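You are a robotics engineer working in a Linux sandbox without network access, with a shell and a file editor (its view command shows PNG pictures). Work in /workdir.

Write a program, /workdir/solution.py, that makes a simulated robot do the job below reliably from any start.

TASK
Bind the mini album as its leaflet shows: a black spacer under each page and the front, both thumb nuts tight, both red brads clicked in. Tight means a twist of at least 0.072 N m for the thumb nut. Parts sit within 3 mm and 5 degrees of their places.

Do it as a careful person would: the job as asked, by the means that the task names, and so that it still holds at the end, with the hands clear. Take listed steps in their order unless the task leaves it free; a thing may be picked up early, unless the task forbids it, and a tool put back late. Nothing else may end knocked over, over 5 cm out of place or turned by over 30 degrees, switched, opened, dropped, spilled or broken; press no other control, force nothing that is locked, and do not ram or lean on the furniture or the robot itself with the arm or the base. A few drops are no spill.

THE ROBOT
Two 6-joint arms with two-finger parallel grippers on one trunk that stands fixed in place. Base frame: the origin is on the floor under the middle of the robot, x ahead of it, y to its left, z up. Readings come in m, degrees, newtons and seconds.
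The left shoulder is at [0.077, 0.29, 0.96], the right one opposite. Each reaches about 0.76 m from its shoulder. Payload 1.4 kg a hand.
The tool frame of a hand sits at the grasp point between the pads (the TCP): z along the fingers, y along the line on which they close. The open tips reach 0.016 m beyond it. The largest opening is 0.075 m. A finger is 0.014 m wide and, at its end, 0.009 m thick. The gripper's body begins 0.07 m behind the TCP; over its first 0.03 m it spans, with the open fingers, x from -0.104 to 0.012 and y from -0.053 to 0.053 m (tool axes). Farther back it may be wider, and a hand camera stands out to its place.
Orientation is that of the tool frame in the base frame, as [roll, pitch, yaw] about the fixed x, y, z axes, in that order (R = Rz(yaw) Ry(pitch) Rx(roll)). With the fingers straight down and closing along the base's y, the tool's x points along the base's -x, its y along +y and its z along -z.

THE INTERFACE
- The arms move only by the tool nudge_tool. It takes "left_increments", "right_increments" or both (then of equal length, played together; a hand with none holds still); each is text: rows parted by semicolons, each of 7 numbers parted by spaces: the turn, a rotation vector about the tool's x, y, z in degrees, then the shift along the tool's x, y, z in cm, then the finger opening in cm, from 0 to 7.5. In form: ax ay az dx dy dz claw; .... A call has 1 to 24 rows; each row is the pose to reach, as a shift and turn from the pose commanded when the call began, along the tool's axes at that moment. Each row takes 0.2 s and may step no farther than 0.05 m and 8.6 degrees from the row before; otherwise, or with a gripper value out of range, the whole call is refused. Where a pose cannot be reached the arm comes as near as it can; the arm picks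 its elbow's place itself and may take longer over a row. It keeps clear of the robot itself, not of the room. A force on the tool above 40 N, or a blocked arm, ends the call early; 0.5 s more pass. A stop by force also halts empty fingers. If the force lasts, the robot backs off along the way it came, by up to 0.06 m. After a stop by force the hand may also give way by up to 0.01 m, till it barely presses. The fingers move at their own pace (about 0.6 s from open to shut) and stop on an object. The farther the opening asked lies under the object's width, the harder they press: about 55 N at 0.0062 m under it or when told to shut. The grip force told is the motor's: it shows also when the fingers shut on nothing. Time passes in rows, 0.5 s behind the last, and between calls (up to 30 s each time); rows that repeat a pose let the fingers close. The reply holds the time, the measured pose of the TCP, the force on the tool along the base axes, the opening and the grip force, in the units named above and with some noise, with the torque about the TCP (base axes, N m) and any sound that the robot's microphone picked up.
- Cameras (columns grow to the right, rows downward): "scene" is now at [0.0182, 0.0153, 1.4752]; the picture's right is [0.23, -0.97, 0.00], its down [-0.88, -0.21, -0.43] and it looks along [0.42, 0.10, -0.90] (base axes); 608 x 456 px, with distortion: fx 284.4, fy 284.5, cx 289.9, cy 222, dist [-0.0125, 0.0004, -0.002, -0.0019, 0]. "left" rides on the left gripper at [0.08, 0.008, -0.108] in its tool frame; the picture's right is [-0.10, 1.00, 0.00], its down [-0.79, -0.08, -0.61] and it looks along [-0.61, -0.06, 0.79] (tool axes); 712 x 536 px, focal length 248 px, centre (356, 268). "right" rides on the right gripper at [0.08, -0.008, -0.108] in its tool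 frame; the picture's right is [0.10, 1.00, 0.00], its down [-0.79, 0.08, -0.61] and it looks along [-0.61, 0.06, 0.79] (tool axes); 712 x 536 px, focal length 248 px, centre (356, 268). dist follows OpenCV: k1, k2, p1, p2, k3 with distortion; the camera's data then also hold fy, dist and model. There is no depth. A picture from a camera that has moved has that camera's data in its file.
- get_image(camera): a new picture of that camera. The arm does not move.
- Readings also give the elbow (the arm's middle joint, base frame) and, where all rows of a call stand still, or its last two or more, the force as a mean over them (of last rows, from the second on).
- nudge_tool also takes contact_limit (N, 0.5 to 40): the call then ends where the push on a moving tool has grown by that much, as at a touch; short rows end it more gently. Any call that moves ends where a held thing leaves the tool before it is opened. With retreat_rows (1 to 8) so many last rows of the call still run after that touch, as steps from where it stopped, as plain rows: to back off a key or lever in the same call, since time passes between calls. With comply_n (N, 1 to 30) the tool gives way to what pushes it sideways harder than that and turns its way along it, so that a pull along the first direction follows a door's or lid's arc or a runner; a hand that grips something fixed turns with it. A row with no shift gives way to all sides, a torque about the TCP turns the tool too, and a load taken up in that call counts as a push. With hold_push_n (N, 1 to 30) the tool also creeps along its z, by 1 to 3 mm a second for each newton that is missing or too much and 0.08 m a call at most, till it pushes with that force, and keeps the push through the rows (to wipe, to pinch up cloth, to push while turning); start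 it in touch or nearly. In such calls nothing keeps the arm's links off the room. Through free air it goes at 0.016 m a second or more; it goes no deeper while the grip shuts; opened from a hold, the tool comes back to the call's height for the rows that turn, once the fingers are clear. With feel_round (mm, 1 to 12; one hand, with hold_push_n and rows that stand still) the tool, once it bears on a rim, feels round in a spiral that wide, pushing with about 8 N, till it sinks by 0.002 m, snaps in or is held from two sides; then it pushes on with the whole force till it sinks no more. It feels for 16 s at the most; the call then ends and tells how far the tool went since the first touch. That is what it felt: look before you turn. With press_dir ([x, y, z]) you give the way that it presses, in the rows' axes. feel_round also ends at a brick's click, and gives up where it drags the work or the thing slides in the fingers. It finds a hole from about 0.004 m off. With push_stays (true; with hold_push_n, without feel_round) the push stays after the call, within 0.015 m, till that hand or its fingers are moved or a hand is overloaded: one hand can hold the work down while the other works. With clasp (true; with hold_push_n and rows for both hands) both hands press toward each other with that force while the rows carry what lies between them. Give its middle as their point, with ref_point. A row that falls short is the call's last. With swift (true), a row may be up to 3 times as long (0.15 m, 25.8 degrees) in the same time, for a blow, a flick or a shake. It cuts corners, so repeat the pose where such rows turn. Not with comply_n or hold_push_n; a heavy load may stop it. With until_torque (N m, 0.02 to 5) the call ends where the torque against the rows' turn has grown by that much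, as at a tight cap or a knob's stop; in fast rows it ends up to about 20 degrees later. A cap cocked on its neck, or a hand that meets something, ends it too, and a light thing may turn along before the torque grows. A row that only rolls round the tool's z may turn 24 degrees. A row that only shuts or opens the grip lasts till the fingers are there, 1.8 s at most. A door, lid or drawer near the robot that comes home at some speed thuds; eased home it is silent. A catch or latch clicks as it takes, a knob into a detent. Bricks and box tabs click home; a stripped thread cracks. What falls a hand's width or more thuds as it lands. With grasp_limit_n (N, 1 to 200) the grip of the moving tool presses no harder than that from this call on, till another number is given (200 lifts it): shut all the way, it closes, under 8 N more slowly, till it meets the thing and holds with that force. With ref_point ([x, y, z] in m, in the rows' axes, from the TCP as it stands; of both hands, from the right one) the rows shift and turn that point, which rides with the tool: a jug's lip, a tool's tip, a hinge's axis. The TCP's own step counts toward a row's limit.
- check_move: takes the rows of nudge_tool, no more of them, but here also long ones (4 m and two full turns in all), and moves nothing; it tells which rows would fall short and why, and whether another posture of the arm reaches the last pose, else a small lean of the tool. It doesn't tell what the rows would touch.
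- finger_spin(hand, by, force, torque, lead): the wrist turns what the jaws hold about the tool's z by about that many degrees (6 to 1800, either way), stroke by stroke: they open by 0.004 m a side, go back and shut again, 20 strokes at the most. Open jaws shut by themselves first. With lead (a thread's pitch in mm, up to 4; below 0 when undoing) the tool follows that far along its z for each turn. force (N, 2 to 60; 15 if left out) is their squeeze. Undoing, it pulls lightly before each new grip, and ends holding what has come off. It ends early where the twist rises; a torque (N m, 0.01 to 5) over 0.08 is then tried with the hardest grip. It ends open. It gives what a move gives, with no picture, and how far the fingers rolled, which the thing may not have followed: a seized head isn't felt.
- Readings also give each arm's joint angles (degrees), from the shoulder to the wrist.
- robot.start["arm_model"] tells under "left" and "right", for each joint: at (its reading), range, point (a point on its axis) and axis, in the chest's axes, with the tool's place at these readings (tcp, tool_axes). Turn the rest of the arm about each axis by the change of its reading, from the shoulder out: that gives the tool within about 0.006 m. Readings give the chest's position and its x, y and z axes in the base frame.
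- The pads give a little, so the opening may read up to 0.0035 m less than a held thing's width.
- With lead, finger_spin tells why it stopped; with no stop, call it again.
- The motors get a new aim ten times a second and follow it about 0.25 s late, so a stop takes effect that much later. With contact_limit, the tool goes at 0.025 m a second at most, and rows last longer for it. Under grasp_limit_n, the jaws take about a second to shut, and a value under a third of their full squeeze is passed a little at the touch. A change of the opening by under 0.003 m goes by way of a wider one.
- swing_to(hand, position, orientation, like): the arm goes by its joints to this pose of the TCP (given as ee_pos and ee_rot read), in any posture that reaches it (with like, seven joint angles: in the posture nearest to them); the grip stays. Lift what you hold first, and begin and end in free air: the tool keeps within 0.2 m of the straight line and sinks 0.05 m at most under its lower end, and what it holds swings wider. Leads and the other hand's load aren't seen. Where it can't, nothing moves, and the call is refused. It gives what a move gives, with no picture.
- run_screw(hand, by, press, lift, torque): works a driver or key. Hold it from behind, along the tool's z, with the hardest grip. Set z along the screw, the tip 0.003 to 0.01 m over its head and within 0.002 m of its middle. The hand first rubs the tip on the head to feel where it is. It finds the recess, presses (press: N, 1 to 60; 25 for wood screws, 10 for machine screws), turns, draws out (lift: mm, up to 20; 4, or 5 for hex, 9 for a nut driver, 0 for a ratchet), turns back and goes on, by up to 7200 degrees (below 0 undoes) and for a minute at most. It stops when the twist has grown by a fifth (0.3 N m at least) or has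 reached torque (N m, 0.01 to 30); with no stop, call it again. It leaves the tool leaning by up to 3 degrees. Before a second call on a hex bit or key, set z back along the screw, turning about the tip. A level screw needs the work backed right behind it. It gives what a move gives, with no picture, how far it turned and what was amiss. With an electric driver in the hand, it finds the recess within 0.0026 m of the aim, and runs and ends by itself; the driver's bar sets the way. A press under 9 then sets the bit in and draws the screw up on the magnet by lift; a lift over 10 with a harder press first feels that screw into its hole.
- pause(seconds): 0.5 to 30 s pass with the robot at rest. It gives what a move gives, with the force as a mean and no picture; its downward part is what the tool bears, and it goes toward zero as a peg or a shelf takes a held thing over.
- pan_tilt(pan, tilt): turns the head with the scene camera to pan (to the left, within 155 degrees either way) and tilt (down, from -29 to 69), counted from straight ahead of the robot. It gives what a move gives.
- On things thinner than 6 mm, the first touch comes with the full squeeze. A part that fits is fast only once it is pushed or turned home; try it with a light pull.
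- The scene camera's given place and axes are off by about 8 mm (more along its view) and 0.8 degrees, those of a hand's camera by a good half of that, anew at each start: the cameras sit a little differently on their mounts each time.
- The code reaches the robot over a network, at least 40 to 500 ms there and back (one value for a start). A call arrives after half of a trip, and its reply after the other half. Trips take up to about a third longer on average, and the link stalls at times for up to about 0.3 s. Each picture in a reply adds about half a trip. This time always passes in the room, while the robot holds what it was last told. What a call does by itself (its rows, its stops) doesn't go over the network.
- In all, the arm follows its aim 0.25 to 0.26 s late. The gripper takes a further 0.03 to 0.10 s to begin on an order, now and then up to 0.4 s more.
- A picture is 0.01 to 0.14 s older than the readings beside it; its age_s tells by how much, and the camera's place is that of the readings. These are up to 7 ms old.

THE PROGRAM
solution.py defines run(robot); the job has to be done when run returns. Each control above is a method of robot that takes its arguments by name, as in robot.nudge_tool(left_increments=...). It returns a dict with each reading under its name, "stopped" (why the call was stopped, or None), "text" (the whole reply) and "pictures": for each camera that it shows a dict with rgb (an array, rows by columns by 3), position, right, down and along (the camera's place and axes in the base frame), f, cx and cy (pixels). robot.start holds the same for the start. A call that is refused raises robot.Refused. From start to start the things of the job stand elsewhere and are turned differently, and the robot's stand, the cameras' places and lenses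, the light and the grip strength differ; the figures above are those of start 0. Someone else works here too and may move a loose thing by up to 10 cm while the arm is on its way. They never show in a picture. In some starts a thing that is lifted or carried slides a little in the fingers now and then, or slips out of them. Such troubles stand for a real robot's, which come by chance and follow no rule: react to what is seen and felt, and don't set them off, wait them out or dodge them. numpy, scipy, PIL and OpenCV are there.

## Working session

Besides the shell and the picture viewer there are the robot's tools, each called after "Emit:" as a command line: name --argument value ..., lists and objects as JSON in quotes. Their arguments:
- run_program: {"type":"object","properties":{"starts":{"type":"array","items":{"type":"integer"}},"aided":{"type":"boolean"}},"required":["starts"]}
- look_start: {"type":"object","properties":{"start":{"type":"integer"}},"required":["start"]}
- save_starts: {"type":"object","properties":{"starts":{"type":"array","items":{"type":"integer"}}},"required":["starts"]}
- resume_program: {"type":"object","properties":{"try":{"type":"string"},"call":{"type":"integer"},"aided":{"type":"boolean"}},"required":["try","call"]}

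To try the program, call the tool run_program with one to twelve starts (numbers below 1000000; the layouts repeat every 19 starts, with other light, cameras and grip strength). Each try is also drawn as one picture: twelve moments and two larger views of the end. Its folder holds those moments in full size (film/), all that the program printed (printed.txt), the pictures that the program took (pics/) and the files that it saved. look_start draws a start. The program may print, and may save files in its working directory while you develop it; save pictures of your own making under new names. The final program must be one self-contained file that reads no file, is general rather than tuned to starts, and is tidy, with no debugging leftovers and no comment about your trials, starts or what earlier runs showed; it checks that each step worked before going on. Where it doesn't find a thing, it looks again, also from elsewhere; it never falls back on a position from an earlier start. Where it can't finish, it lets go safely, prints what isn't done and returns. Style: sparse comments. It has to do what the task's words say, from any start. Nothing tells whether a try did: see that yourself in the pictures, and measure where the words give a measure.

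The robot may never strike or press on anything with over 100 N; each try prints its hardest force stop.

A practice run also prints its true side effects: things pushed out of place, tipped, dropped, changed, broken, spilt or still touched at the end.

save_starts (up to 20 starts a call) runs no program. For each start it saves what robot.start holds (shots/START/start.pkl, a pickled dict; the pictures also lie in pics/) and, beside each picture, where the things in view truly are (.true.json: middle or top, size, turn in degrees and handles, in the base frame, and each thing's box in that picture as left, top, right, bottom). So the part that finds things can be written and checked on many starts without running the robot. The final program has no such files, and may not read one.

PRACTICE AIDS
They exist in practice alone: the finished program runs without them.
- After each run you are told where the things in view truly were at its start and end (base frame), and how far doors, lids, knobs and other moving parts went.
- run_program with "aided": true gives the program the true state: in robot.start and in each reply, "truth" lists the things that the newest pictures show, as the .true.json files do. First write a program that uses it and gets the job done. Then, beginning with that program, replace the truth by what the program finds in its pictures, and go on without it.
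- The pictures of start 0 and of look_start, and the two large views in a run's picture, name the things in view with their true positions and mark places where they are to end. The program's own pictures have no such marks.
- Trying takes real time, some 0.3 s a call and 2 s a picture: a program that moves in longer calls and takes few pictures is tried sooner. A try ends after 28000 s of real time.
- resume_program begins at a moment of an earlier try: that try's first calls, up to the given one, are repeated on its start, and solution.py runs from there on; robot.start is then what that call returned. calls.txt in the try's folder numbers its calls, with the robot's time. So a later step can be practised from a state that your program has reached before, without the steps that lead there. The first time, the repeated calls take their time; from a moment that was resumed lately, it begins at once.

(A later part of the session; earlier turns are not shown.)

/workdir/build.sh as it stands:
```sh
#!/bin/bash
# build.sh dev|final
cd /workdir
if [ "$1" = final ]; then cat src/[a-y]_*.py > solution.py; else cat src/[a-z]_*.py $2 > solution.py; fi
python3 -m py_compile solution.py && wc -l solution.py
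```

```bash
cd /workdir && cat src/a_geom.py src/c_motion.py
```

```text
"""Binds the mini album: spacers, pages and front onto the posts, then the thumb nuts and the brads."""
import re
from collections import namedtuple
from functools import lru_cache

import cv2
import numpy as np
from scipy.ndimage import uniform_filter1d
from scipy.spatial.transform import Rotation

MM = 1e-3
DEG = np.pi / 180
norm = np.linalg.norm
inv = np.linalg.inv
ALL_ROUND = np.arange(0, 360, 6) * DEG


class Trouble(Exception):
    """A step did not work out."""


# ---------------------------------------------------------------- poses (4 x 4)

def pose(p=(0, 0, 0), turn=(0, 0, 0)):
    T = np.eye(4)
    T[:3, :3] = cv2.Rodrigues(np.asarray(turn, float))[0]
    T[:3, 3] = p
    return T


def level(p, yaw):
    return pose(p, (0, 0, yaw))


def apply(T, points):
    return np.asarray(points, float) @ T[:3, :3].T + T[:3, 3]


def turn_of(T):
    sine = np.array([T[2, 1] - T[1, 2], T[0, 2] - T[2, 0], T[1, 0] - T[0, 1]]) / 2
    cosine = (T[0, 0] + T[1, 1] + T[2, 2] - 1) / 2
    if cosine < -.9:
        return Rotation.from_matrix(T[:3, :3]).as_rotvec()
    return sine / np.sinc(np.arctan2(norm(sine), cosine) / np.pi)


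def twist(T):
    return np.r_[T[:3, 3], turn_of(T)]


def yaw_of(T):
    return np.arctan2(T[1, 0], T[0, 0])


def lean_of(T):
    return np.arccos(np.clip(T[2, 2], -1, 1))


def wrap(angle):
    return (angle + np.pi) % (2 * np.pi) - np.pi


def moved(T, shift):
    T = T.copy()
    T[:3, 3] += shift
    return T


def above(T, height):
    return moved(T, (0, 0, height))


def apart(A, B):
    return norm((A - B)[:2, 3])


def between(A, B, count):
    """Even steps from A up to B."""
    way = twist(inv(A) @ B)
    return [A @ pose(t * way[:3], t * way[3:]) for t in np.arange(1, count + 1) / count]


def hand_pose(p, heading, tilt=0.0):
    """Fingers down and leaning toward the heading, with the camera behind them."""
    return level(p, heading) @ pose(turn=(0, np.pi - tilt, 0))


def spread(xy, z, lean, yaw):
    return np.array([xy * MM, xy * MM, z * MM, lean * DEG, lean * DEG, yaw * DEG])


# ---------------------------------------------------------------- the arms

JOINTS = [0, 1, 3, 4, 5, 6]
OPEN = .075
FRICTION = np.array([.17, .5, .24, .15, .24, .27]) * DEG     # how far each joint trails its aim
CREEP = np.array([.2, .19, .3, .3, .28, .35]) * DEG         # the travel over which that builds up
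STIFFNESS = np.array([80, 80, 80, 10, 10, 10])              # N m per radian
PLAY = .14 * DEG                                            # how far the first link trails its motor
PLATE_EDGE, PLATE_TOP = .171, -.105                         # the mounting plate, in the chest's frame
CAMERA_BOX = np.array(box(62, 98, -26, 26, -126, -90)) * MM
# Errors of an arm's readings: joint zeros, sag, place of the base, seat of the gripper, and a passing rest.
PASSING = spread(.8, .8, .35, .2)
ERRORS = np.r_[[2 * DEG] * 9, [12 * MM] * 3, spread(1.5, 1.5, .6, .6), PASSING]


def slack_after(slack, change):
    """The joints' friction (-1 to 1) after a further turn."""
    way = np.sign(change)
    return way + (slack - way) * np.exp(-abs(change) / CREEP)


def motors_for(goal, link, motor):
    """The motors' angles that bring the links to `goal`, in spite of the first joint's play."""
    turn = goal[0] - link[0]
    return np.r_[goal[0] + PLAY * np.sign(turn) if abs(turn) > .035 * DEG else motor[0], goal[1:]]


@lru_cache(maxsize=None)
def hand_points(width):
    """Points all over the hand and its camera, in the tool frame."""
    half = width / 2 / MM + 29
    solids = [s.points for s in gripper_model(width)] + [CAMERA_BOX, np.array(box(-72, 0, -half, half, -60, -29)) * MM]
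    return np.vstack([(t * p[:, None] + (1 - t) * p).reshape(-1, 3) for p in solids for t in (.17, .33, .5)])


class Arm:
    """One arm with its camera. It learns its own errors, so that poses here are true ones."""

    def __init__(self, robot, side):
        self.robot, self.side = robot, side
        start = robot.start
        model = start['arm_model'][side]
        self.chest = pose(start['chest position'], Rotation.from_matrix(np.array(start['chest axes']).T).as_rotvec())
        axes = np.array(model['axis'], float)[JOINTS] @ self.chest[:3, :3].T
        self.axes = axes / norm(axes, axis=1)[:, None]
        self.points = apply(self.chest, np.array(model['point'])[JOINTS])
        self.screws = np.zeros((6, 4, 4))
        self.screws[:, :3, :3] = np.cross(np.eye(3), self.axes[:, None])
        self.screws[:, :3, 3] = np.cross(self.points, self.axes)
        self.zero = np.radians(model['at'])[JOINTS]
        self.low, self.high = np.radians(model['range'])[JOINTS].T
        self.home = self.chest @ pose(model['tcp'], Rotation.from_matrix(np.array(model['tool_axes']).T).as_rotvec())
        self.errors, self.doubt = np.zeros(len(ERRORS)), np.diag(ERRORS ** 2)
        self.q, self.read = self.zero, self.home
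        self.slack, self.lag, self.load = np.zeros(6), 0.0, np.zeros(6)
        self.claw = OPEN
        self.calibrated = self.parked = self.clicked = False
        self.held = self.grey = None
        self.sense(start)
        self.mount = inv(self.read) @ camera_of(start['pictures'][side])

    def chain(self, q):
        """The tool's pose at joint angles q, and its Jacobian."""
        angles = (q - self.zero)[:, None, None]
        frames = np.eye(4) + np.sin(angles) * self.screws + (1 - np.cos(angles)) * self.screws @ self.screws
        for k in range(1, 6):
            frames[k] = frames[k - 1] @ frames[k]
        T = frames[5] @ self.home
        axes = (frames[:, :3, :3] @ self.axes[..., None])[..., 0].T
        arms = T[:3, 3:] - (frames[:, :3, :3] @ self.points[..., None])[..., 0].T - frames[:, :3, 3].T
        return T, np.vstack([axes[[1, 2, 0]] * arms[[2, 0, 1]] - axes[[2, 0, 1]] * arms[[1, 2, 0]], axes])

    def nominal(self, q):
        return self.chain(q)[0]

    def actual(self, q, errors=None):
        e = self.errors if errors is None else errors
        q = q + e[:6]
        q[1:4] += e[6:9] * self.chain(q)[1][2, 1:4]
        T = self.nominal(q) @ pose(e[12:15], e[15:18])
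        T[:3, :3] = pose(turn=e[21:24])[:3, :3] @ T[:3, :3]
        return moved(T, e[9:12] + e[18:21])

    def link(self):
        return self.q - np.eye(6)[0] * PLAY * self.lag

    def tool(self):
        return self.actual(self.link())

    def solve(self, target, seed=None, model=None):
        """Joint angles for a pose of the tool, or None if it is out of reach."""
        model = model or self.actual
        q = self.guess(target) if seed is None else seed
        for _ in range(16):
            T = model(q)
            miss = np.r_[target[:3, 3] - T[:3, 3], turn_of(target @ T.T)]
            if norm(miss) < 3e-5:
                return q
            J = self.chain(q)[1]
            step = np.linalg.solve(J.T @ J + 1e-6 * np.eye(6), J.T @ miss)
            q = np.clip(q + step * min(1, .5 / abs(step).max()), self.low, self.high)
        return None

    def bearing(self, T):
        return np.arctan2(*(T[1::-1, 3] - self.points[0, 1::-1]))

    def guess(self, target):
        def bearings(T):
            return self.bearing(T), wrap(np.arctan2(-T[0, 1], T[1, 1]) - self.bearing(T))

        q = np.array([0, 45, 85, 45, 90, 0]) * DEG
        change = np.subtract(bearings(target), bearings(self.nominal(q)))
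        q[[0, 5]] += wrap(change) * np.sign(self.axes[[0, 5], 2])
        return np.clip(q, self.low, self.high)

    def ease(self, target, width=OPEN):
        """How far (in degrees) a pose keeps from the joints' limits; negative if it cannot be taken."""
        q = self.solve(target)
        if q is None:
            return -1.0
        for T in (moved(target, -self.errors[9:12]), self.nominal(q)):
            x, _, z = apply(inv(self.chest) @ T, hand_points(width)).T
            if np.maximum(x - PLATE_EDGE, z - PLATE_TOP).min() < 8 * MM:
                return -1.0
        room = np.minimum(q - self.low, self.high - q) / DEG
        return min(room.min(), (self.high[2] - q[2]) / DEG, q[2] / DEG - 12)

    def sense(self, reply):
        turn = Rotation.from_euler('xyz', reply[self.side + '_ee_rot'], degrees=True).as_rotvec()
        read = pose(reply[self.side + '_ee_pos'], turn)
        q = np.radians(reply[self.side + '_joint angles'])[JOINTS]
        finer = self.solve(read, q, self.nominal)
        q = q if finer is None or abs(finer - q).max() > .5 * DEG else finer
        way = twist(inv(self.read) @ read)
        self.forget(np.exp(-norm(way[:3]) / .08 - norm(way[3:]) / .5))
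        self.lag = np.clip(self.lag + (q[0] - self.q[0]) / PLAY, -1, 1)
        self.slack = slack_after(self.slack, q - self.q)
        self.q, self.read, self.reply = q, read, reply
        self.width = reply[self.side + '_gripper_width']
        for word in re.findall('snap|click|pop', ' '.join(re.findall('heard:.*', reply['text']))):
            self.clicked = word != 'pop'

    def forget(self, keep):
        fade = np.r_[np.ones(18), np.full(6, keep)]
        fresh = np.r_[np.full(6, (.05 * DEG) ** 2 * (1 - keep)), np.zeros(12), PASSING ** 2 * (1.03 - keep ** 2)]
        self.errors = self.errors * fade
        self.doubt = self.doubt * np.outer(fade, fade) + np.diag(fresh)

    def send(self, rows, **options):
        """Plays poses given in the tool's frame."""
        text = ';'.join(' '.join('%.4f' % v for v in (*turn_of(T) / DEG, *T[:3, 3] * 100, self.claw * 100)) for T in rows)
        try:
            self.sense(self.robot.nudge_tool(**{self.side + '_increments': text}, **options))
        except self.robot.Refused as refusal:
            raise Trouble('a move was refused: %s' % refusal)
        if self.reply['stopped']:
            self.load = np.zeros(6)
            raise Trouble('the %s arm was stopped: %s' % (self.side, self.reply['stopped']))

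    def command(self):
        """The joints' present aim, from which the next rows count; under load it lies beyond what the tool touches."""
        return self.q + self.slack * FRICTION + self.load

    def bearing_down(self, q, force):
        """How far the joints' aim has to lie beyond q for a downward push."""
        return -force * self.chain(q)[1][2] / STIFFNESS

    def step(self, goal, pace):
        """One call toward the link angles `goal`, on a straight line, making up for friction and play."""
        change = goal - self.link()
        goal = motors_for(goal, self.link(), self.q)
        begin = self.command()
        aim = goal + slack_after(self.slack, goal - self.q) * FRICTION
        if norm(self.chain(self.q)[1][:3] @ change) < 2 * MM:
            aim -= .2 * (aim - begin + self.load)
        first, last = self.nominal(begin), self.nominal(aim)
        way = [self.nominal(begin + t * (aim - begin)) for t in np.linspace(0, 1, 9)]
        angle = max(norm(turn_of(inv(a) @ b)) for a, b in zip(way, way[1:])) * 8
        count = int(np.ceil(max(norm((last - first)[:3, 3]) / pace, angle / (7 * DEG), 1e-3)))
        speeds = np.r_[.5, np.ones(count - 1), .35, .15] if count > 1 or norm((last - first)[:3, 3]) > 3 * MM else np.ones(1)
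        rows = []
        for t in (np.cumsum(speeds) / speeds.sum())[:24]:
            T = self.nominal(begin + t * (aim - begin))
            T[:3, 3] = first[:3, 3] + t * (last - first)[:3, 3]
            rows.append(inv(first) @ T)
        self.load = np.zeros(6)
        self.send(rows)

    def miss(self, target):
        off = twist(inv(target) @ self.tool())
        return max(norm(off[:3]), norm(off[3:]) * .05)

    def angles(self, target, seed=None):
        goal = self.solve(target, seed)
        if goal is None:
            raise Trouble('a pose is out of reach')
        return goal

    def go(self, target, within=4 * MM, pace=35 * MM, tries=5, until=None):
        goal, short = self.angles(target), np.zeros(6)
        for _ in range(tries):
            self.step(goal, pace)
            push = self.reply[self.side + '_wrist_force'][2]
            if push > 5.5:
                self.load = self.bearing_down(self.q, push)
            if push > 5.5 or (until() if until else self.miss(target) < within):
                break
            if 'out of reach' in self.reply['text'] and self.miss(target) > max(within, 6 * MM):
                raise Trouble('the %s arm falls short of a pose' % self.side)
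            before, short = short, goal - self.link()
            first, second = (self.chain(self.q)[1][:3] @ np.c_[before, short]).T
            if norm(first) < 30 * MM and first @ second > (4 * MM) ** 2:
                self.load = before + short
                break

    def play(self, path, forces=0.0, **options):
        """Follows poses, one a row, bearing down with the given forces."""
        first = self.nominal(self.command())
        link, motor, slack = self.link(), self.q, self.slack
        rows = []
        for k, (target, force) in enumerate(zip(path, np.broadcast_to(forces, len(path))), 1):
            link, before = self.angles(target, link), link
            motor, before = motors_for(link, before, motor), motor
            slack = slack_after(slack, motor - before)
            aim = motor + slack * FRICTION + self.bearing_down(motor, force) + max(1 - k / 3, 0) * self.load
            rows.append(inv(first) @ self.nominal(aim))
        self.send(rows, **options)
        self.load = aim - self.q - self.slack * FRICTION

    def press(self, target, force, rows=8):
        self.play(between(self.tool(), target, rows), np.linspace(0, force, rows))

    def feel(self, contact, sway, force, phase, ease_off):
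        """Sinks to the pose where what is held catches, and bears down more and more while it sways two ways."""
        start = 2.5 * MM * ease_off
        path = between(self.tool(), above(contact, start), 3)
        for k in range(1, 22):
            swing = np.sin(phase + 2 * np.pi * k / np.array([5, 14])) @ sway * min(1, k / 2, (21 - k) / 2)
            path.append(above(moved(contact, swing), start * max(1 - k / 6, 0)))
        self.play(path, force * np.clip((np.arange(24) - 8) / 14, 0 if ease_off else .25, 1))

    def relax(self):
        if norm(self.chain(self.q)[1][:3] @ self.load) > MM:
            self.step(self.link(), 8 * MM)

    def rise(self, height):
        """Straight up to a height, as far as the arm reaches."""
        gap = height - self.tool()[2, 3]
        while gap > 3 * MM and self.solve(moved(self.tool(), (0, 0, gap))) is None:
            gap -= 5 * MM
        if gap > 3 * MM:
            self.go(moved(self.tool(), (0, 0, gap)), tries=1, pace=20 * MM)

    def grip(self, width, force=None):
        self.claw = float(np.clip(width, 0, OPEN))
        aim = self.command()
        self.send([np.eye(4)] * 2, **({'grasp_limit_n': force} if force else {}))
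        self.load += aim - self.command()

    def look(self, table):
        tool = self.tool()
        view = View(self.robot.get_image(camera=self.side)['pictures'][self.side], tool @ self.mount)
        view.link = self.link()
        view.hide(gripper_model(self.width), tool)
        return view.balance(np.r_[tool[:2, 3], table], .15, self.grey)

    def learn(self, view, found, known):
        """A thing known to be at `known` was found elsewhere: that is the arm's own error (a Kalman step)."""
        relative = inv(view.camera) @ found.T
        noise = 5 * inv(found.info + np.diag(spread(50, 50, 30, 30) ** -2)) + np.diag(spread(.15, .25, .1, .05) ** 2)

        def offset(errors):
            return twist(inv(known) @ self.actual(view.link, errors) @ self.mount @ relative)

        errors = self.errors
        for again in range(3):
            here = offset(errors)
            H = np.stack([offset(errors + d) - here for d in np.eye(len(errors)) * 1e-5], 1) / 1e-5
            news = here + H @ (self.errors - errors)
            surprise = news @ np.linalg.solve(H @ self.doubt @ H.T + noise, news)
            if surprise > 25 and not again:
                self.doubt[18:, 18:] += np.diag(PASSING ** 2) * surprise / 12
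            gain = self.doubt @ H.T @ inv(H @ self.doubt @ H.T + noise)
            errors = self.errors - gain @ news
        self.errors, self.doubt = errors, self.doubt - gain @ H @ self.doubt
        view.camera = self.actual(view.link) @ self.mount

    def seat_camera(self, views):
        """Finds the camera's true seat on the hand from the open fingers, which stand out in the mean of the views."""
        mean = View(dict(views[0].picture, rgb=np.mean([v.raw for v in views], axis=0)), self.mount)
        fingers = placed(gripper_model(OPEN), inv(self.mount))
        starts = [self.mount @ pose(shift * MM) for shift in np.vstack([np.diag([7, 7, 12]), np.diag([-7, -7, -12])])]
        found = best_of(fit(mean, fingers, T, spread(5, 8, .4, .4), (14, 12, 10, 7, 5, 3, 2, 1.5)) for T in [self.mount] + starts)
        if found.score < .8:
            return False
        self.mount = self.mount @ inv(found.T) @ self.mount
        return True
```

```bash
cd /workdir && cat src/b_vision.py
```

```text
# ---------------------------------------------------------------- the parts (mm; z = 0 is the top face)

COLOURS = dict(
    table=(1, 1, 1), blue=(.63, 1, 1.25), green=(.28, .6, .51), red=(1.25, .32, .28), cream=(1.65, 1.53, 1.31),
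    black=(.26, .245, .275), label=(1.5, 1.5, 1.42), kraft=(1.25, .98, .62), walnut=(.88, .66, .51),
    pine=(1.15, .9, .64), brass=(.95, .72, .27), photo=(1.05, 1.13, 1.05), hole=(.15, .14, .13))

# A convex solid or flat mark. Its outline is sought where `colour` ends (side 1) or where `around` ends (side -1).
Shape = namedtuple('Shape', 'points colour side around weight')


def shape(points, colour, side=1, around=None, weight=1.0):
    return Shape(np.asarray(points, float) * MM, colour, side, around, weight)


def placed(shapes, T, weight=1.0):
    return [s._replace(points=apply(T, s.points), weight=s.weight * weight) for s in shapes]


def box(x0, x1, y0, y1, z0, z1, bevel=0.0):
    flat = [(x, y) for x in (x0, x1) for y in (y0 + bevel, y1 - bevel)]
    flat += [(x, y) for x in (x0 + bevel, x1 - bevel) for y in (y0, y1)] if bevel else []
    return [(x, y, z) for x, y in flat for z in {z0, z1}]


def lathe(x, y, profile):
    angles = np.arange(24) * np.pi / 12
    return [(x + r * np.cos(a), y + r * np.sin(a), z) for r, z in profile for a in angles]


HALF_LENGTH, HALF_WIDTH, HOLE_X, HOLE_Y = 62.45, 29.0, 40.0, 20.5
BRAD_X, BRAD_Y = 49.0, -13.0
CARD, STRIP, COVER, PANEL = 2.0, 4.0, 3.0, 3.7
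POST, HOLDER_DEPTH = 39.3, 14.3
BLOCK, BLOCK_X, BRAD_HEIGHT, PIN = 10.0, 25.0, 9.8, 5.0
TIP = 16.0


def holes(x, y, radius, around):
    return [shape(lathe(s * x, y, [(radius, 0)]), 'hole', -1, around, 2.0) for s in (-1, 1)]


def plate(half_length, half_width, thickness, colour):
    """The whole plate and its top face, since the edges of both show."""
    return [shape(box(-half_length, half_length, -half_width, half_width, z, 0), colour) for z in (-thickness, 0)]


def panel(colour):
    return shape(box(-33.85, 33.85, -24.9, 8.95, 0, PANEL), 'photo', -1, colour, 0.5)


def page_model(colour):
    return [*plate(HALF_LENGTH, HALF_WIDTH, CARD, colour), *holes(HOLE_X, HOLE_Y, 3, colour), panel(colour)]


def front_model():
    return [*plate(HALF_LENGTH, 28.85, COVER, 'black'),
            shape(box(-HALF_LENGTH, HALF_LENGTH, 11.3, 28.85, 0, 0), 'green'),
            shape(box(-35.2, 35.2, -23.25, 5.05, 0, 0, 2.7), 'label'),
            *holes(HOLE_X, 20.4, 2.95, 'green'), *holes(BRAD_X, BRAD_Y, 2.2, 'black')]


def spacer_model():
    return [*plate(62.2, 7.9, STRIP, 'black'), *holes(HOLE_X, 0, 3, 'black')]


def posts(foot):
    profile = [(2.25, foot), (2.5, POST - 1.6), (1.2, POST)]
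    return [shape(lathe(s * HOLE_X, HOLE_Y, profile), 'brass', weight=2.0) for s in (-1, 1)]


def back_model():
    layers = ((1.8, -3.05), (.55, -3.6), (0, -4.85), (0, 1.3 - HOLDER_DEPTH), (1.3, -HOLDER_DEPTH))
    holder = [p for i, z in layers for p in box(i - 77.5, 77.5 - i, i - 44, 44 - i, z, z, 1.4 - .6 * i)]
    return [shape(holder, 'walnut', 1, 'table'),
            shape(box(-HALF_LENGTH, HALF_LENGTH, -HALF_WIDTH, HALF_WIDTH, 0, 0), 'kraft'), panel('kraft')]


def nut_model():
    return [shape(lathe(0, 0, [(9, 0), (9, 10.8), (5.4, 13.3)]), 'brass')]


def brad_model():
    return [shape(lathe(0, 0, [(7.1, 0), (7.1, 8), (4.6, BRAD_HEIGHT)]), 'red')]


def block_model(brads):
    pegs = [s for x in (-BLOCK_X, BLOCK_X)[:brads] for s in placed(brad_model(), pose((x * MM, 0, 0)))]
    return plate(40, 15, BLOCK, 'pine') + pegs


def gripper_model(width):
    """Fingers and body in the tool frame; only the fingertips are true enough to measure by."""
    tip = box(-5.9, 5.9, 0, 2.65, TIP, TIP) + box(-27.2, 6.2, 0, 7.2, -11, -11)
    root = box(-26, 7, 0, 8, -9, -9) + box(-55, -55, 0, 20, -60, -47) + box(2, 12, 0, 27, -68, -58) + [(2, 31, -50)]
    fingers = [shape((np.array(part) + (0, width / 2 / MM + .2, 0)) * (1, s, 1), 'black', side)
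               for part, side in ((tip, 1), (root, 0)) for s in (-1, 1)]
    return fingers + [shape(box(-104, 14, -53, 53, -100, -70), 'black', 0)]


# ---------------------------------------------------------------- pictures

def tone(rgb):
    """Brightness and two hues, scaled so that a distance of 1 is a usual scatter of one material."""
    g = np.log(np.asarray(rgb, np.float32) + .15)
    hue = g[..., ::2] - g[..., 1:2]
    hue /= np.sqrt(1 + (hue ** 2).sum(-1, keepdims=True) / .36)
    return np.concatenate([g.mean(-1, keepdims=True) / .3, hue / .11], -1)


TONES = {name: tone(rgb) for name, rgb in COLOURS.items()}


def fill_hull(mask, pixels, grow=0):
    hull = cv2.convexHull(np.round(np.clip(pixels, -2000, 2000) * 8).astype(np.int32))
    cv2.fillConvexPoly(mask, hull, 1, shift=3)
    if grow:
        cv2.polylines(mask, [hull], True, 1, 2 * grow, shift=3)


def camera_of(picture):
    axes = np.array([picture['right'], picture['down'], picture['along']], float).T
    return pose(picture['position'], Rotation.from_matrix(axes).as_rotvec())


class View:
    """A picture with its camera's pose, in colours relative to the grey of the table."""

    def __init__(self, picture, camera):
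        self.picture = picture
        self.raw = np.asarray(picture['rgb'], np.float32)
        self.camera, self.link = camera, None
        self.f = np.array([picture['f'], picture.get('fy', picture['f'])])
        self.centre = np.array([picture['cx'], picture['cy']], float)
        self.dist = picture.get('dist')
        self.hidden = np.zeros(self.raw.shape[:2], np.uint8)
        self.grey = np.full(3, 120, np.float32)
        self.rgb = self.raw / self.grey

    def pixels(self, points):
        """Pixels of points given in the camera's frame."""
        q = points[..., :2] / np.maximum(points[..., 2:], 1e-3)
        if self.dist is not None:
            k1, k2, p1, p2, k3 = self.dist
            x, y = np.moveaxis(np.clip(q, -2.5, 2.5), -1, 0)
            r = x * x + y * y
            q = np.stack([x * k + 2 * p1 * x * y + p2 * (r + 2 * x * x),
                          y * k + 2 * p2 * x * y + p1 * (r + 2 * y * y)], -1)
        return q * self.f + self.centre

    def project(self, points):
        return self.pixels(apply(inv(self.camera), points))

    def sample(self, pixels):
        """Colours at a grid of pixels, and whether they can be seen."""
        u = np.asarray(pixels, np.float32)
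        rgb = cv2.remap(self.rgb, u, None, cv2.INTER_CUBIC, borderMode=cv2.BORDER_REPLICATE)
        return np.maximum(rgb, 0), cv2.remap(self.hidden, u, None, cv2.INTER_NEAREST, borderValue=1) == 0

    def hide(self, shapes, T, grow=2):
        for s in shapes:
            fill_hull(self.hidden, self.project(apply(T, s.points)), grow)

    def plan(self, centre, radius, step):
        """The level plane through centre as seen from above: colours, visibility and points."""
        ticks = np.arange(-int(radius / step), int(radius / step) + 1) * step
        x, y = np.meshgrid(ticks, ticks)
        points = np.dstack([x, y, 0 * x]) + centre
        return (*self.sample(self.project(points)), points)

    def balance(self, centre, radius, usual=None):
        """Takes the commonest grey round a place for the table's; not one far from the usual, if that is known."""
        self.grey = self.grey if usual is None else usual
        self.rgb = self.raw / self.grey
        rgb, seen, _ = self.plan(centre, radius, radius / 50)
        rgb = rgb[seen]
        t = tone(rgb)
        least, most, tinge = (.45, 9, 2.2) if usual is None else (.7, 1.35, .7)
        grey = (abs(t[:, 1:]).max(1) < tinge) & (rgb.mean(1) > least) & (rgb.mean(1) < most)
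        if grey.sum() > 100:
            rgb, t = rgb[grey], t[grey] * (1.5, 2.5, 2.5)
            seeds = t[::max(len(t) // 150, 1)]
            near = ((t[None] - seeds[:, None]) ** 2).sum(-1) < 1
            self.grey = self.grey * np.median(rgb[near[near.sum(1).argmax()]], axis=0)
            self.rgb = self.raw / self.grey
        return self


# ---------------------------------------------------------------- finding and measuring

Fit = namedtuple('Fit', 'T info score seen')


def outline(view, shapes, T):
    """Points on the visible outlines (in the model's frame), with their outward normals in the picture."""
    covered = view.hidden.copy()
    found = []
    for s in reversed(shapes):
        u = view.pixels(apply(T, s.points))
        a = cv2.convexHull(u.astype(np.float32), returnPoints=False).ravel()
        if s.side and len(a) > 2:
            b = np.roll(a, -1)
            length = norm(u[b] - u[a], axis=1) + 1e-9
            ends = np.r_[0, np.cumsum(length)]
            at = np.linspace(0, ends[-1], int(np.clip(ends[-1] / 2.5, 14, 400)), endpoint=False)
            k = np.searchsorted(ends, at, 'right') - 1
            part = ((at - ends[k]) / length[k])[:, None]
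            points = s.points[a[k]] * (1 - part) + s.points[b[k]] * part
            along = ((u[b] - u[a]) / length[:, None])[k]
            normals = along[:, ::-1] * (1, -1)
            normals *= np.sign((normals * (u[a[k]] - u.mean(0))).sum(1))[:, None] * s.side
            v = view.pixels(apply(T, points)).astype(np.float32)
            free = cv2.remap(covered, v[None], None, cv2.INTER_NEAREST, borderValue=1)[0] == 0
            found.append((s, points[free], normals[free]))
        fill_hull(covered, u, 1)
    return found


def trace(view, s, pixels, normals, reach):
    """How far along each normal the shape's edge lies, and how sure that is."""
    steps = np.arange(-reach - 2, reach + 2.1, .5)
    rgb, seen = view.sample(pixels[:, None] + steps[:, None] * normals[:, None])
    rgb = uniform_filter1d(rgb, 3, axis=0, mode='nearest') if len(rgb) > 30 else rgb
    slope = norm(rgb[:, 5:-3] - rgb[:, 3:-5], axis=-1)
    inside, outside = tone(rgb[:, :-8]), tone(rgb[:, 8:])
    own = TONES[s.colour if s.side > 0 else s.around]
    own = (own + np.median(inside[:, :len(steps) // 2 - 4].reshape(-1, 3), axis=0)) / 2
    like = [1 / (1 + (((t - own) * (.7, 1, 1)) ** 2).sum(-1) / 3) for t in (inside, outside)]
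    strength = np.minimum(slope / (rgb[:, 4:-4].mean(-1) + .2), .35) + .1 * slope
    alone = s.side > 0 and s.around is not None
    score = strength * like[0] * np.clip((4 if alone else 2) * (like[0] - like[1]) + (not alone), .05, 1.5)
    score *= np.exp(-(steps[4:-4] / reach) ** 2) * seen[:, :-8] * seen[:, 8:]
    peak = (slope[:, 1:-1] >= slope[:, :-2]) & (slope[:, 1:-1] >= slope[:, 2:])
    score = score[:, 1:-1] * peak
    row, k = np.arange(len(rgb)), score.argmax(1)
    a, b, c = slope[row, k], slope[row, k + 1], slope[row, k + 2]
    offset = steps[k + 5] + .25 * (a - c) / np.minimum(a - 2 * b + c, -1e-6)
    return offset, np.clip((score[row, k] - .03) / .15, 0, 1)


def fit(view, shapes, start, sigma, reaches=(5, 4, 3, 2, 1.5)):
    """Moves a model from `start` (give or take sigma, along its own axes) onto the edges in the picture."""
    base = inv(view.camera) @ start
    x = np.zeros(6)
    info, score, seen = np.zeros((6, 6)), 0.0, 0
    for reach in reaches:
        T = base @ pose(x[:3], x[3:])
        rows = []
        for s, points, normals in outline(view, shapes, T):
            if len(points) > 2:
                u = view.pixels(apply(T, points))
                offset, sure = trace(view, s, u, normals, reach)
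                rows.append(np.c_[points, normals, offset, sure, np.full(len(u), s.weight)])
        if not rows:
            break
        points, normals, offset, sure, weight = np.split(np.vstack(rows), [3, 5, 6, 7], axis=1)
        offset, sure, weight = offset.ravel(), sure.ravel(), weight.ravel()
        u = view.pixels(apply(T, points))
        J = np.stack([((view.pixels(apply(T @ pose(d[:3], d[3:]), points)) - u) * normals).sum(1)
                      for d in np.eye(6) * 1e-5], 1) / 1e-5
        step = np.zeros(6)
        for width in (1.5 * reach, reach, max(.7 * reach, 1.3), max(.5 * reach, 1.3)):
            miss = offset - J @ step
            w = sure * weight * np.maximum(1 - (miss / width) ** 2, 0) ** 2
            info = J.T @ (J * w[:, None])
            step = np.linalg.solve(info + np.diag(sigma ** -2.0), J.T @ (w * offset) - x / sigma ** 2)
        x = twist(pose(x[:3], x[3:]) @ pose(step[:3], step[3:]))
        score, seen = np.average((sure > .3) & (abs(miss) < 1), weights=weight), len(u)
    return Fit(start @ pose(x[:3], x[3:]), info, score, seen)


def paint(shapes, yaw, step, n):
    """A model's top view, 2n + 1 cells wide: a mask for each of its colours, and one for what borders on them."""
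    top = np.full((2 * n + 1, 2 * n + 1), -1)
    for k, s in enumerate(shapes):
        mask = np.zeros(top.shape, np.uint8)
        fill_hull(mask, apply(level((0, 0, 0), yaw), s.points)[:, :2] / step + n)
        top[mask > 0] = k
    names = sorted({s.colour for s in shapes if s.side > 0})
    masks = {name: np.isin(top, [k for k, s in enumerate(shapes) if s.colour == name]) for name in names}
    body = sum(masks.values()).astype(np.uint8)
    return masks, cv2.dilate(body, np.ones((5, 5), np.uint8)) - body


def search(view, shapes, centre, radius, yaws, count=1, step=2 * MM, apart=20 * MM):
    """Level poses near centre at which the model's top view matches the picture, best first."""
    size = max(norm(s.points[:, :2], axis=1).max() for s in shapes) + 6 * MM
    rgb, seen, points = view.plan(centre, radius + size, step)
    tones = tone(rgb)
    likeness = {name: np.where(seen, 1 / (1 + (((tones - TONES[name]) * (.8, 1, 1)) ** 2).sum(-1) / 4) - .4, 0).astype(np.float32)
                for name in {s.colour for s in shapes if s.side > 0}}
    best, best_yaw = np.full(seen.shape, -9.0), np.zeros(seen.shape)
    for yaw in yaws:
        masks, rim = paint(shapes, yaw, step, int(size / step))
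        whole = sum(np.sqrt(mask.sum()) for mask in masks.values())
        total = 0
        for name, mask in masks.items():
            kernel = mask / np.sqrt(max(mask.sum(), 1)) / whole - .4 * rim / rim.sum() * (name == shapes[0].colour)
            total = total + cv2.filter2D(likeness[name], -1, kernel.astype(np.float32), borderType=cv2.BORDER_CONSTANT)
        best_yaw[total > best] = yaw
        best = np.maximum(best, total)
    best[norm(points - centre, axis=-1) > radius] = -9
    found = []
    for _ in range(count):
        k = np.unravel_index(best.argmax(), best.shape)
        found.append((best[k], level(points[k], best_yaw[k])))
        best[norm(points - points[k], axis=-1) < apart] = -9
    return found


def agreement(view, shapes, T):
    """The share of its area in which the picture bears out a model's colour, for the worst of its colours."""
    n = int(max(norm(s.points[:, :2], axis=1).max() for s in shapes) / MM) + 1
    shares = [1.0]
    for name, mask in paint(shapes, 0, MM, n)[0].items():
        y, x = np.nonzero(cv2.erode(mask.astype(np.uint8), np.ones((5, 5), np.uint8)))
        height = max(s.points[:, 2].max() for s in shapes if s.colour == name)
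        rgb, seen = view.sample(view.project(apply(T, np.c_[(x - n) * MM, (y - n) * MM, 0 * x + .7 * height]))[None])
        shares.append(np.mean(norm((tone(rgb[seen]) - TONES[name]) * (.5, 1, 1), axis=-1) < 1.8) if seen.any() else 0)
    return min(shares)


def hue(rgb):
    rgb = np.asarray(rgb) + .04
    return np.log(rgb[..., ::2] / rgb[..., 1:2])


def lock_on(view, shapes, T, shifts):
    """The shifted pose at which a small coloured thing covers most of its hue, and the share that it covers."""
    points = apply(T, shapes[0].points)
    mask = np.zeros_like(view.hidden)
    fill_hull(mask, view.project(points))
    inside = np.argwhere(mask)[:, ::-1]
    if len(inside) < 12:
        return T, 0.0
    inside = inside[np.linspace(0, len(inside) - 1, min(len(inside), 400)).astype(int)]
    moves = view.project(points.mean(0) + shifts) - view.project(points.mean(0))
    rgb, seen = view.sample(inside + moves[:, None])
    own = hue(COLOURS[shapes[0].colour])
    along, across = np.moveaxis(hue(rgb) @ np.c_[own, own[::-1] * (1, -1)] / (own @ own), -1, 0)
    like = np.clip((along - .4) / .3, 0, 1) * np.clip((.75 - abs(across)) / .3, 0, 1)
    k = ((like - .5) * seen).sum(1).argmax()
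    return moved(T, shifts[k]), (like * seen)[k].sum() / max(seen[k].sum(), len(inside) / 4)


def sideways(radius):
    ticks = np.linspace(-radius, radius, 19)
    return np.array([(x, y, 0) for x in ticks for y in ticks])


def upward(least, most):
    return np.outer(np.arange(least, most, .25 * MM), (0, 0, 1))


def gauge(view, shapes, T):
    """Measures a small thing's direction, and its distance by its size; also gives the share that has its hue."""
    middle = apply(T, shapes[0].points).mean(0)
    along = middle - view.camera[:3, 3]
    right = np.cross(view.camera[:3, 1], along)
    axes = np.c_[right, np.cross(along, right), along]
    frame = pose(middle)
    frame[:3, :3] = axes / norm(axes, axis=0)
    guess, share = lock_on(view, shapes, T, sideways(6 * MM) @ frame[:3, :3].T)
    starts = [moved(frame, (guess - T)[:3, 3]) @ pose((0, 0, depth * MM)) for depth in (0, -9, 9)]
    fits = [fit(view, placed(shapes, inv(frame) @ T), start, spread(2, 8, .2, .1), (3, 3, 2, 1.5, 1.5)) for start in starts]
    best = best_of(fits)
    place = np.mean([f.T[:3, 3] for f in fits if f.score > best.score - .06], axis=0)
    return best._replace(T=moved(T, place - middle)), share


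def table_round(view, shapes, T):
    """Near 1 where bare table shows round a thing, as it does not round a picture of it."""
    way = np.c_[np.cos(ALL_ROUND), np.sin(ALL_ROUND), 0 * ALL_ROUND]
    ring = way / abs(way).max(1)[:, None] * (np.ptp(shapes[0].points, axis=0) / 2 + 14 * MM)
    rgb, seen = view.sample(view.project(apply(T, ring))[None])
    grey = norm((tone(rgb[seen]) - TONES['table']) * (.7, 1, 1), axis=-1) < .8
    return np.clip((grey.sum() + 1) / (seen.sum() + 1) / .4, .15, 1)


def spot(view, shapes, centre, radius, count, on_table):
    """Places where a thing may lie, each with its merit."""
    size = np.ptp(shapes[0].points, axis=0)
    lift = shapes[0].points[:, 2].max() / 2
    yaws, step = (np.arange(0, 360, 9) * DEG, 3 * MM) if size[0] > 1.5 * size[1] else ([0], 2 * MM)
    matches = search(view, shapes, centre + (0, 0, lift), radius, yaws, 8 * count, step, 34 * MM)
    matches = [(score * (table_round(view, shapes, T) if on_table else 1), T) for score, T in matches]
    places = []
    for score, T in sorted(matches, key=lambda match: -match[0])[:count]:
        found = fit(view, shapes, moved(T, (0, 0, -lift)), spread(5, 2, .3, 5), (5, 4, 3, 2, 1.5))
        places.append((score * found.score * (.15 + agreement(view, shapes, found.T)), found.T))
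    return places


def measure(view, shapes, guess, radius=0.0, turn=12):
    """A fit from the guess, or from the best match within radius and so many degrees of it."""
    if radius:
        yaws = yaw_of(guess) + np.arange(-turn, turn + 1, 4) * DEG
        guess = search(view, shapes, guess[:3, 3], radius, yaws)[0][1]
        guess = fit(view, shapes, guess, spread(6, 8, 3, 4), (12, 10, 8, 6, 4, 3)).T
    return fit(view, shapes, guess, spread(3, 3, 1.5, 2), (7, 5, 4, 3, 2, 1.5))


def settle(view, shapes, found):
    """Tries a fit again from close by, since it may have caught on an edge next to the right one."""
    for shift in np.vstack([np.diag([3.5, 3.5, 5]), -np.diag([3.5, 3.5, 5])])[[0, 3, 1, 4, 2, 5]] * MM:
        if .4 < found.score < .95:
            other = fit(view, shapes, found.T @ pose(shift), spread(3, 3, 1.5, 2), (4, 3, 2, 1.5))
            found = other if other.score > found.score + .03 and other.seen > .85 * found.seen else found
    return found


def best_of(fits):
    return max(fits, key=lambda f: f.score)
```

```bash
cd /workdir && python3 lint.py; ./build.sh final && cp -r src src_v10
```

```text
unused globals ['_time']
unknown attrs {'score', 'seen'}
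unused methods {'__getattr__'} unused attrs {'dropped'}
1702 solution.py
```

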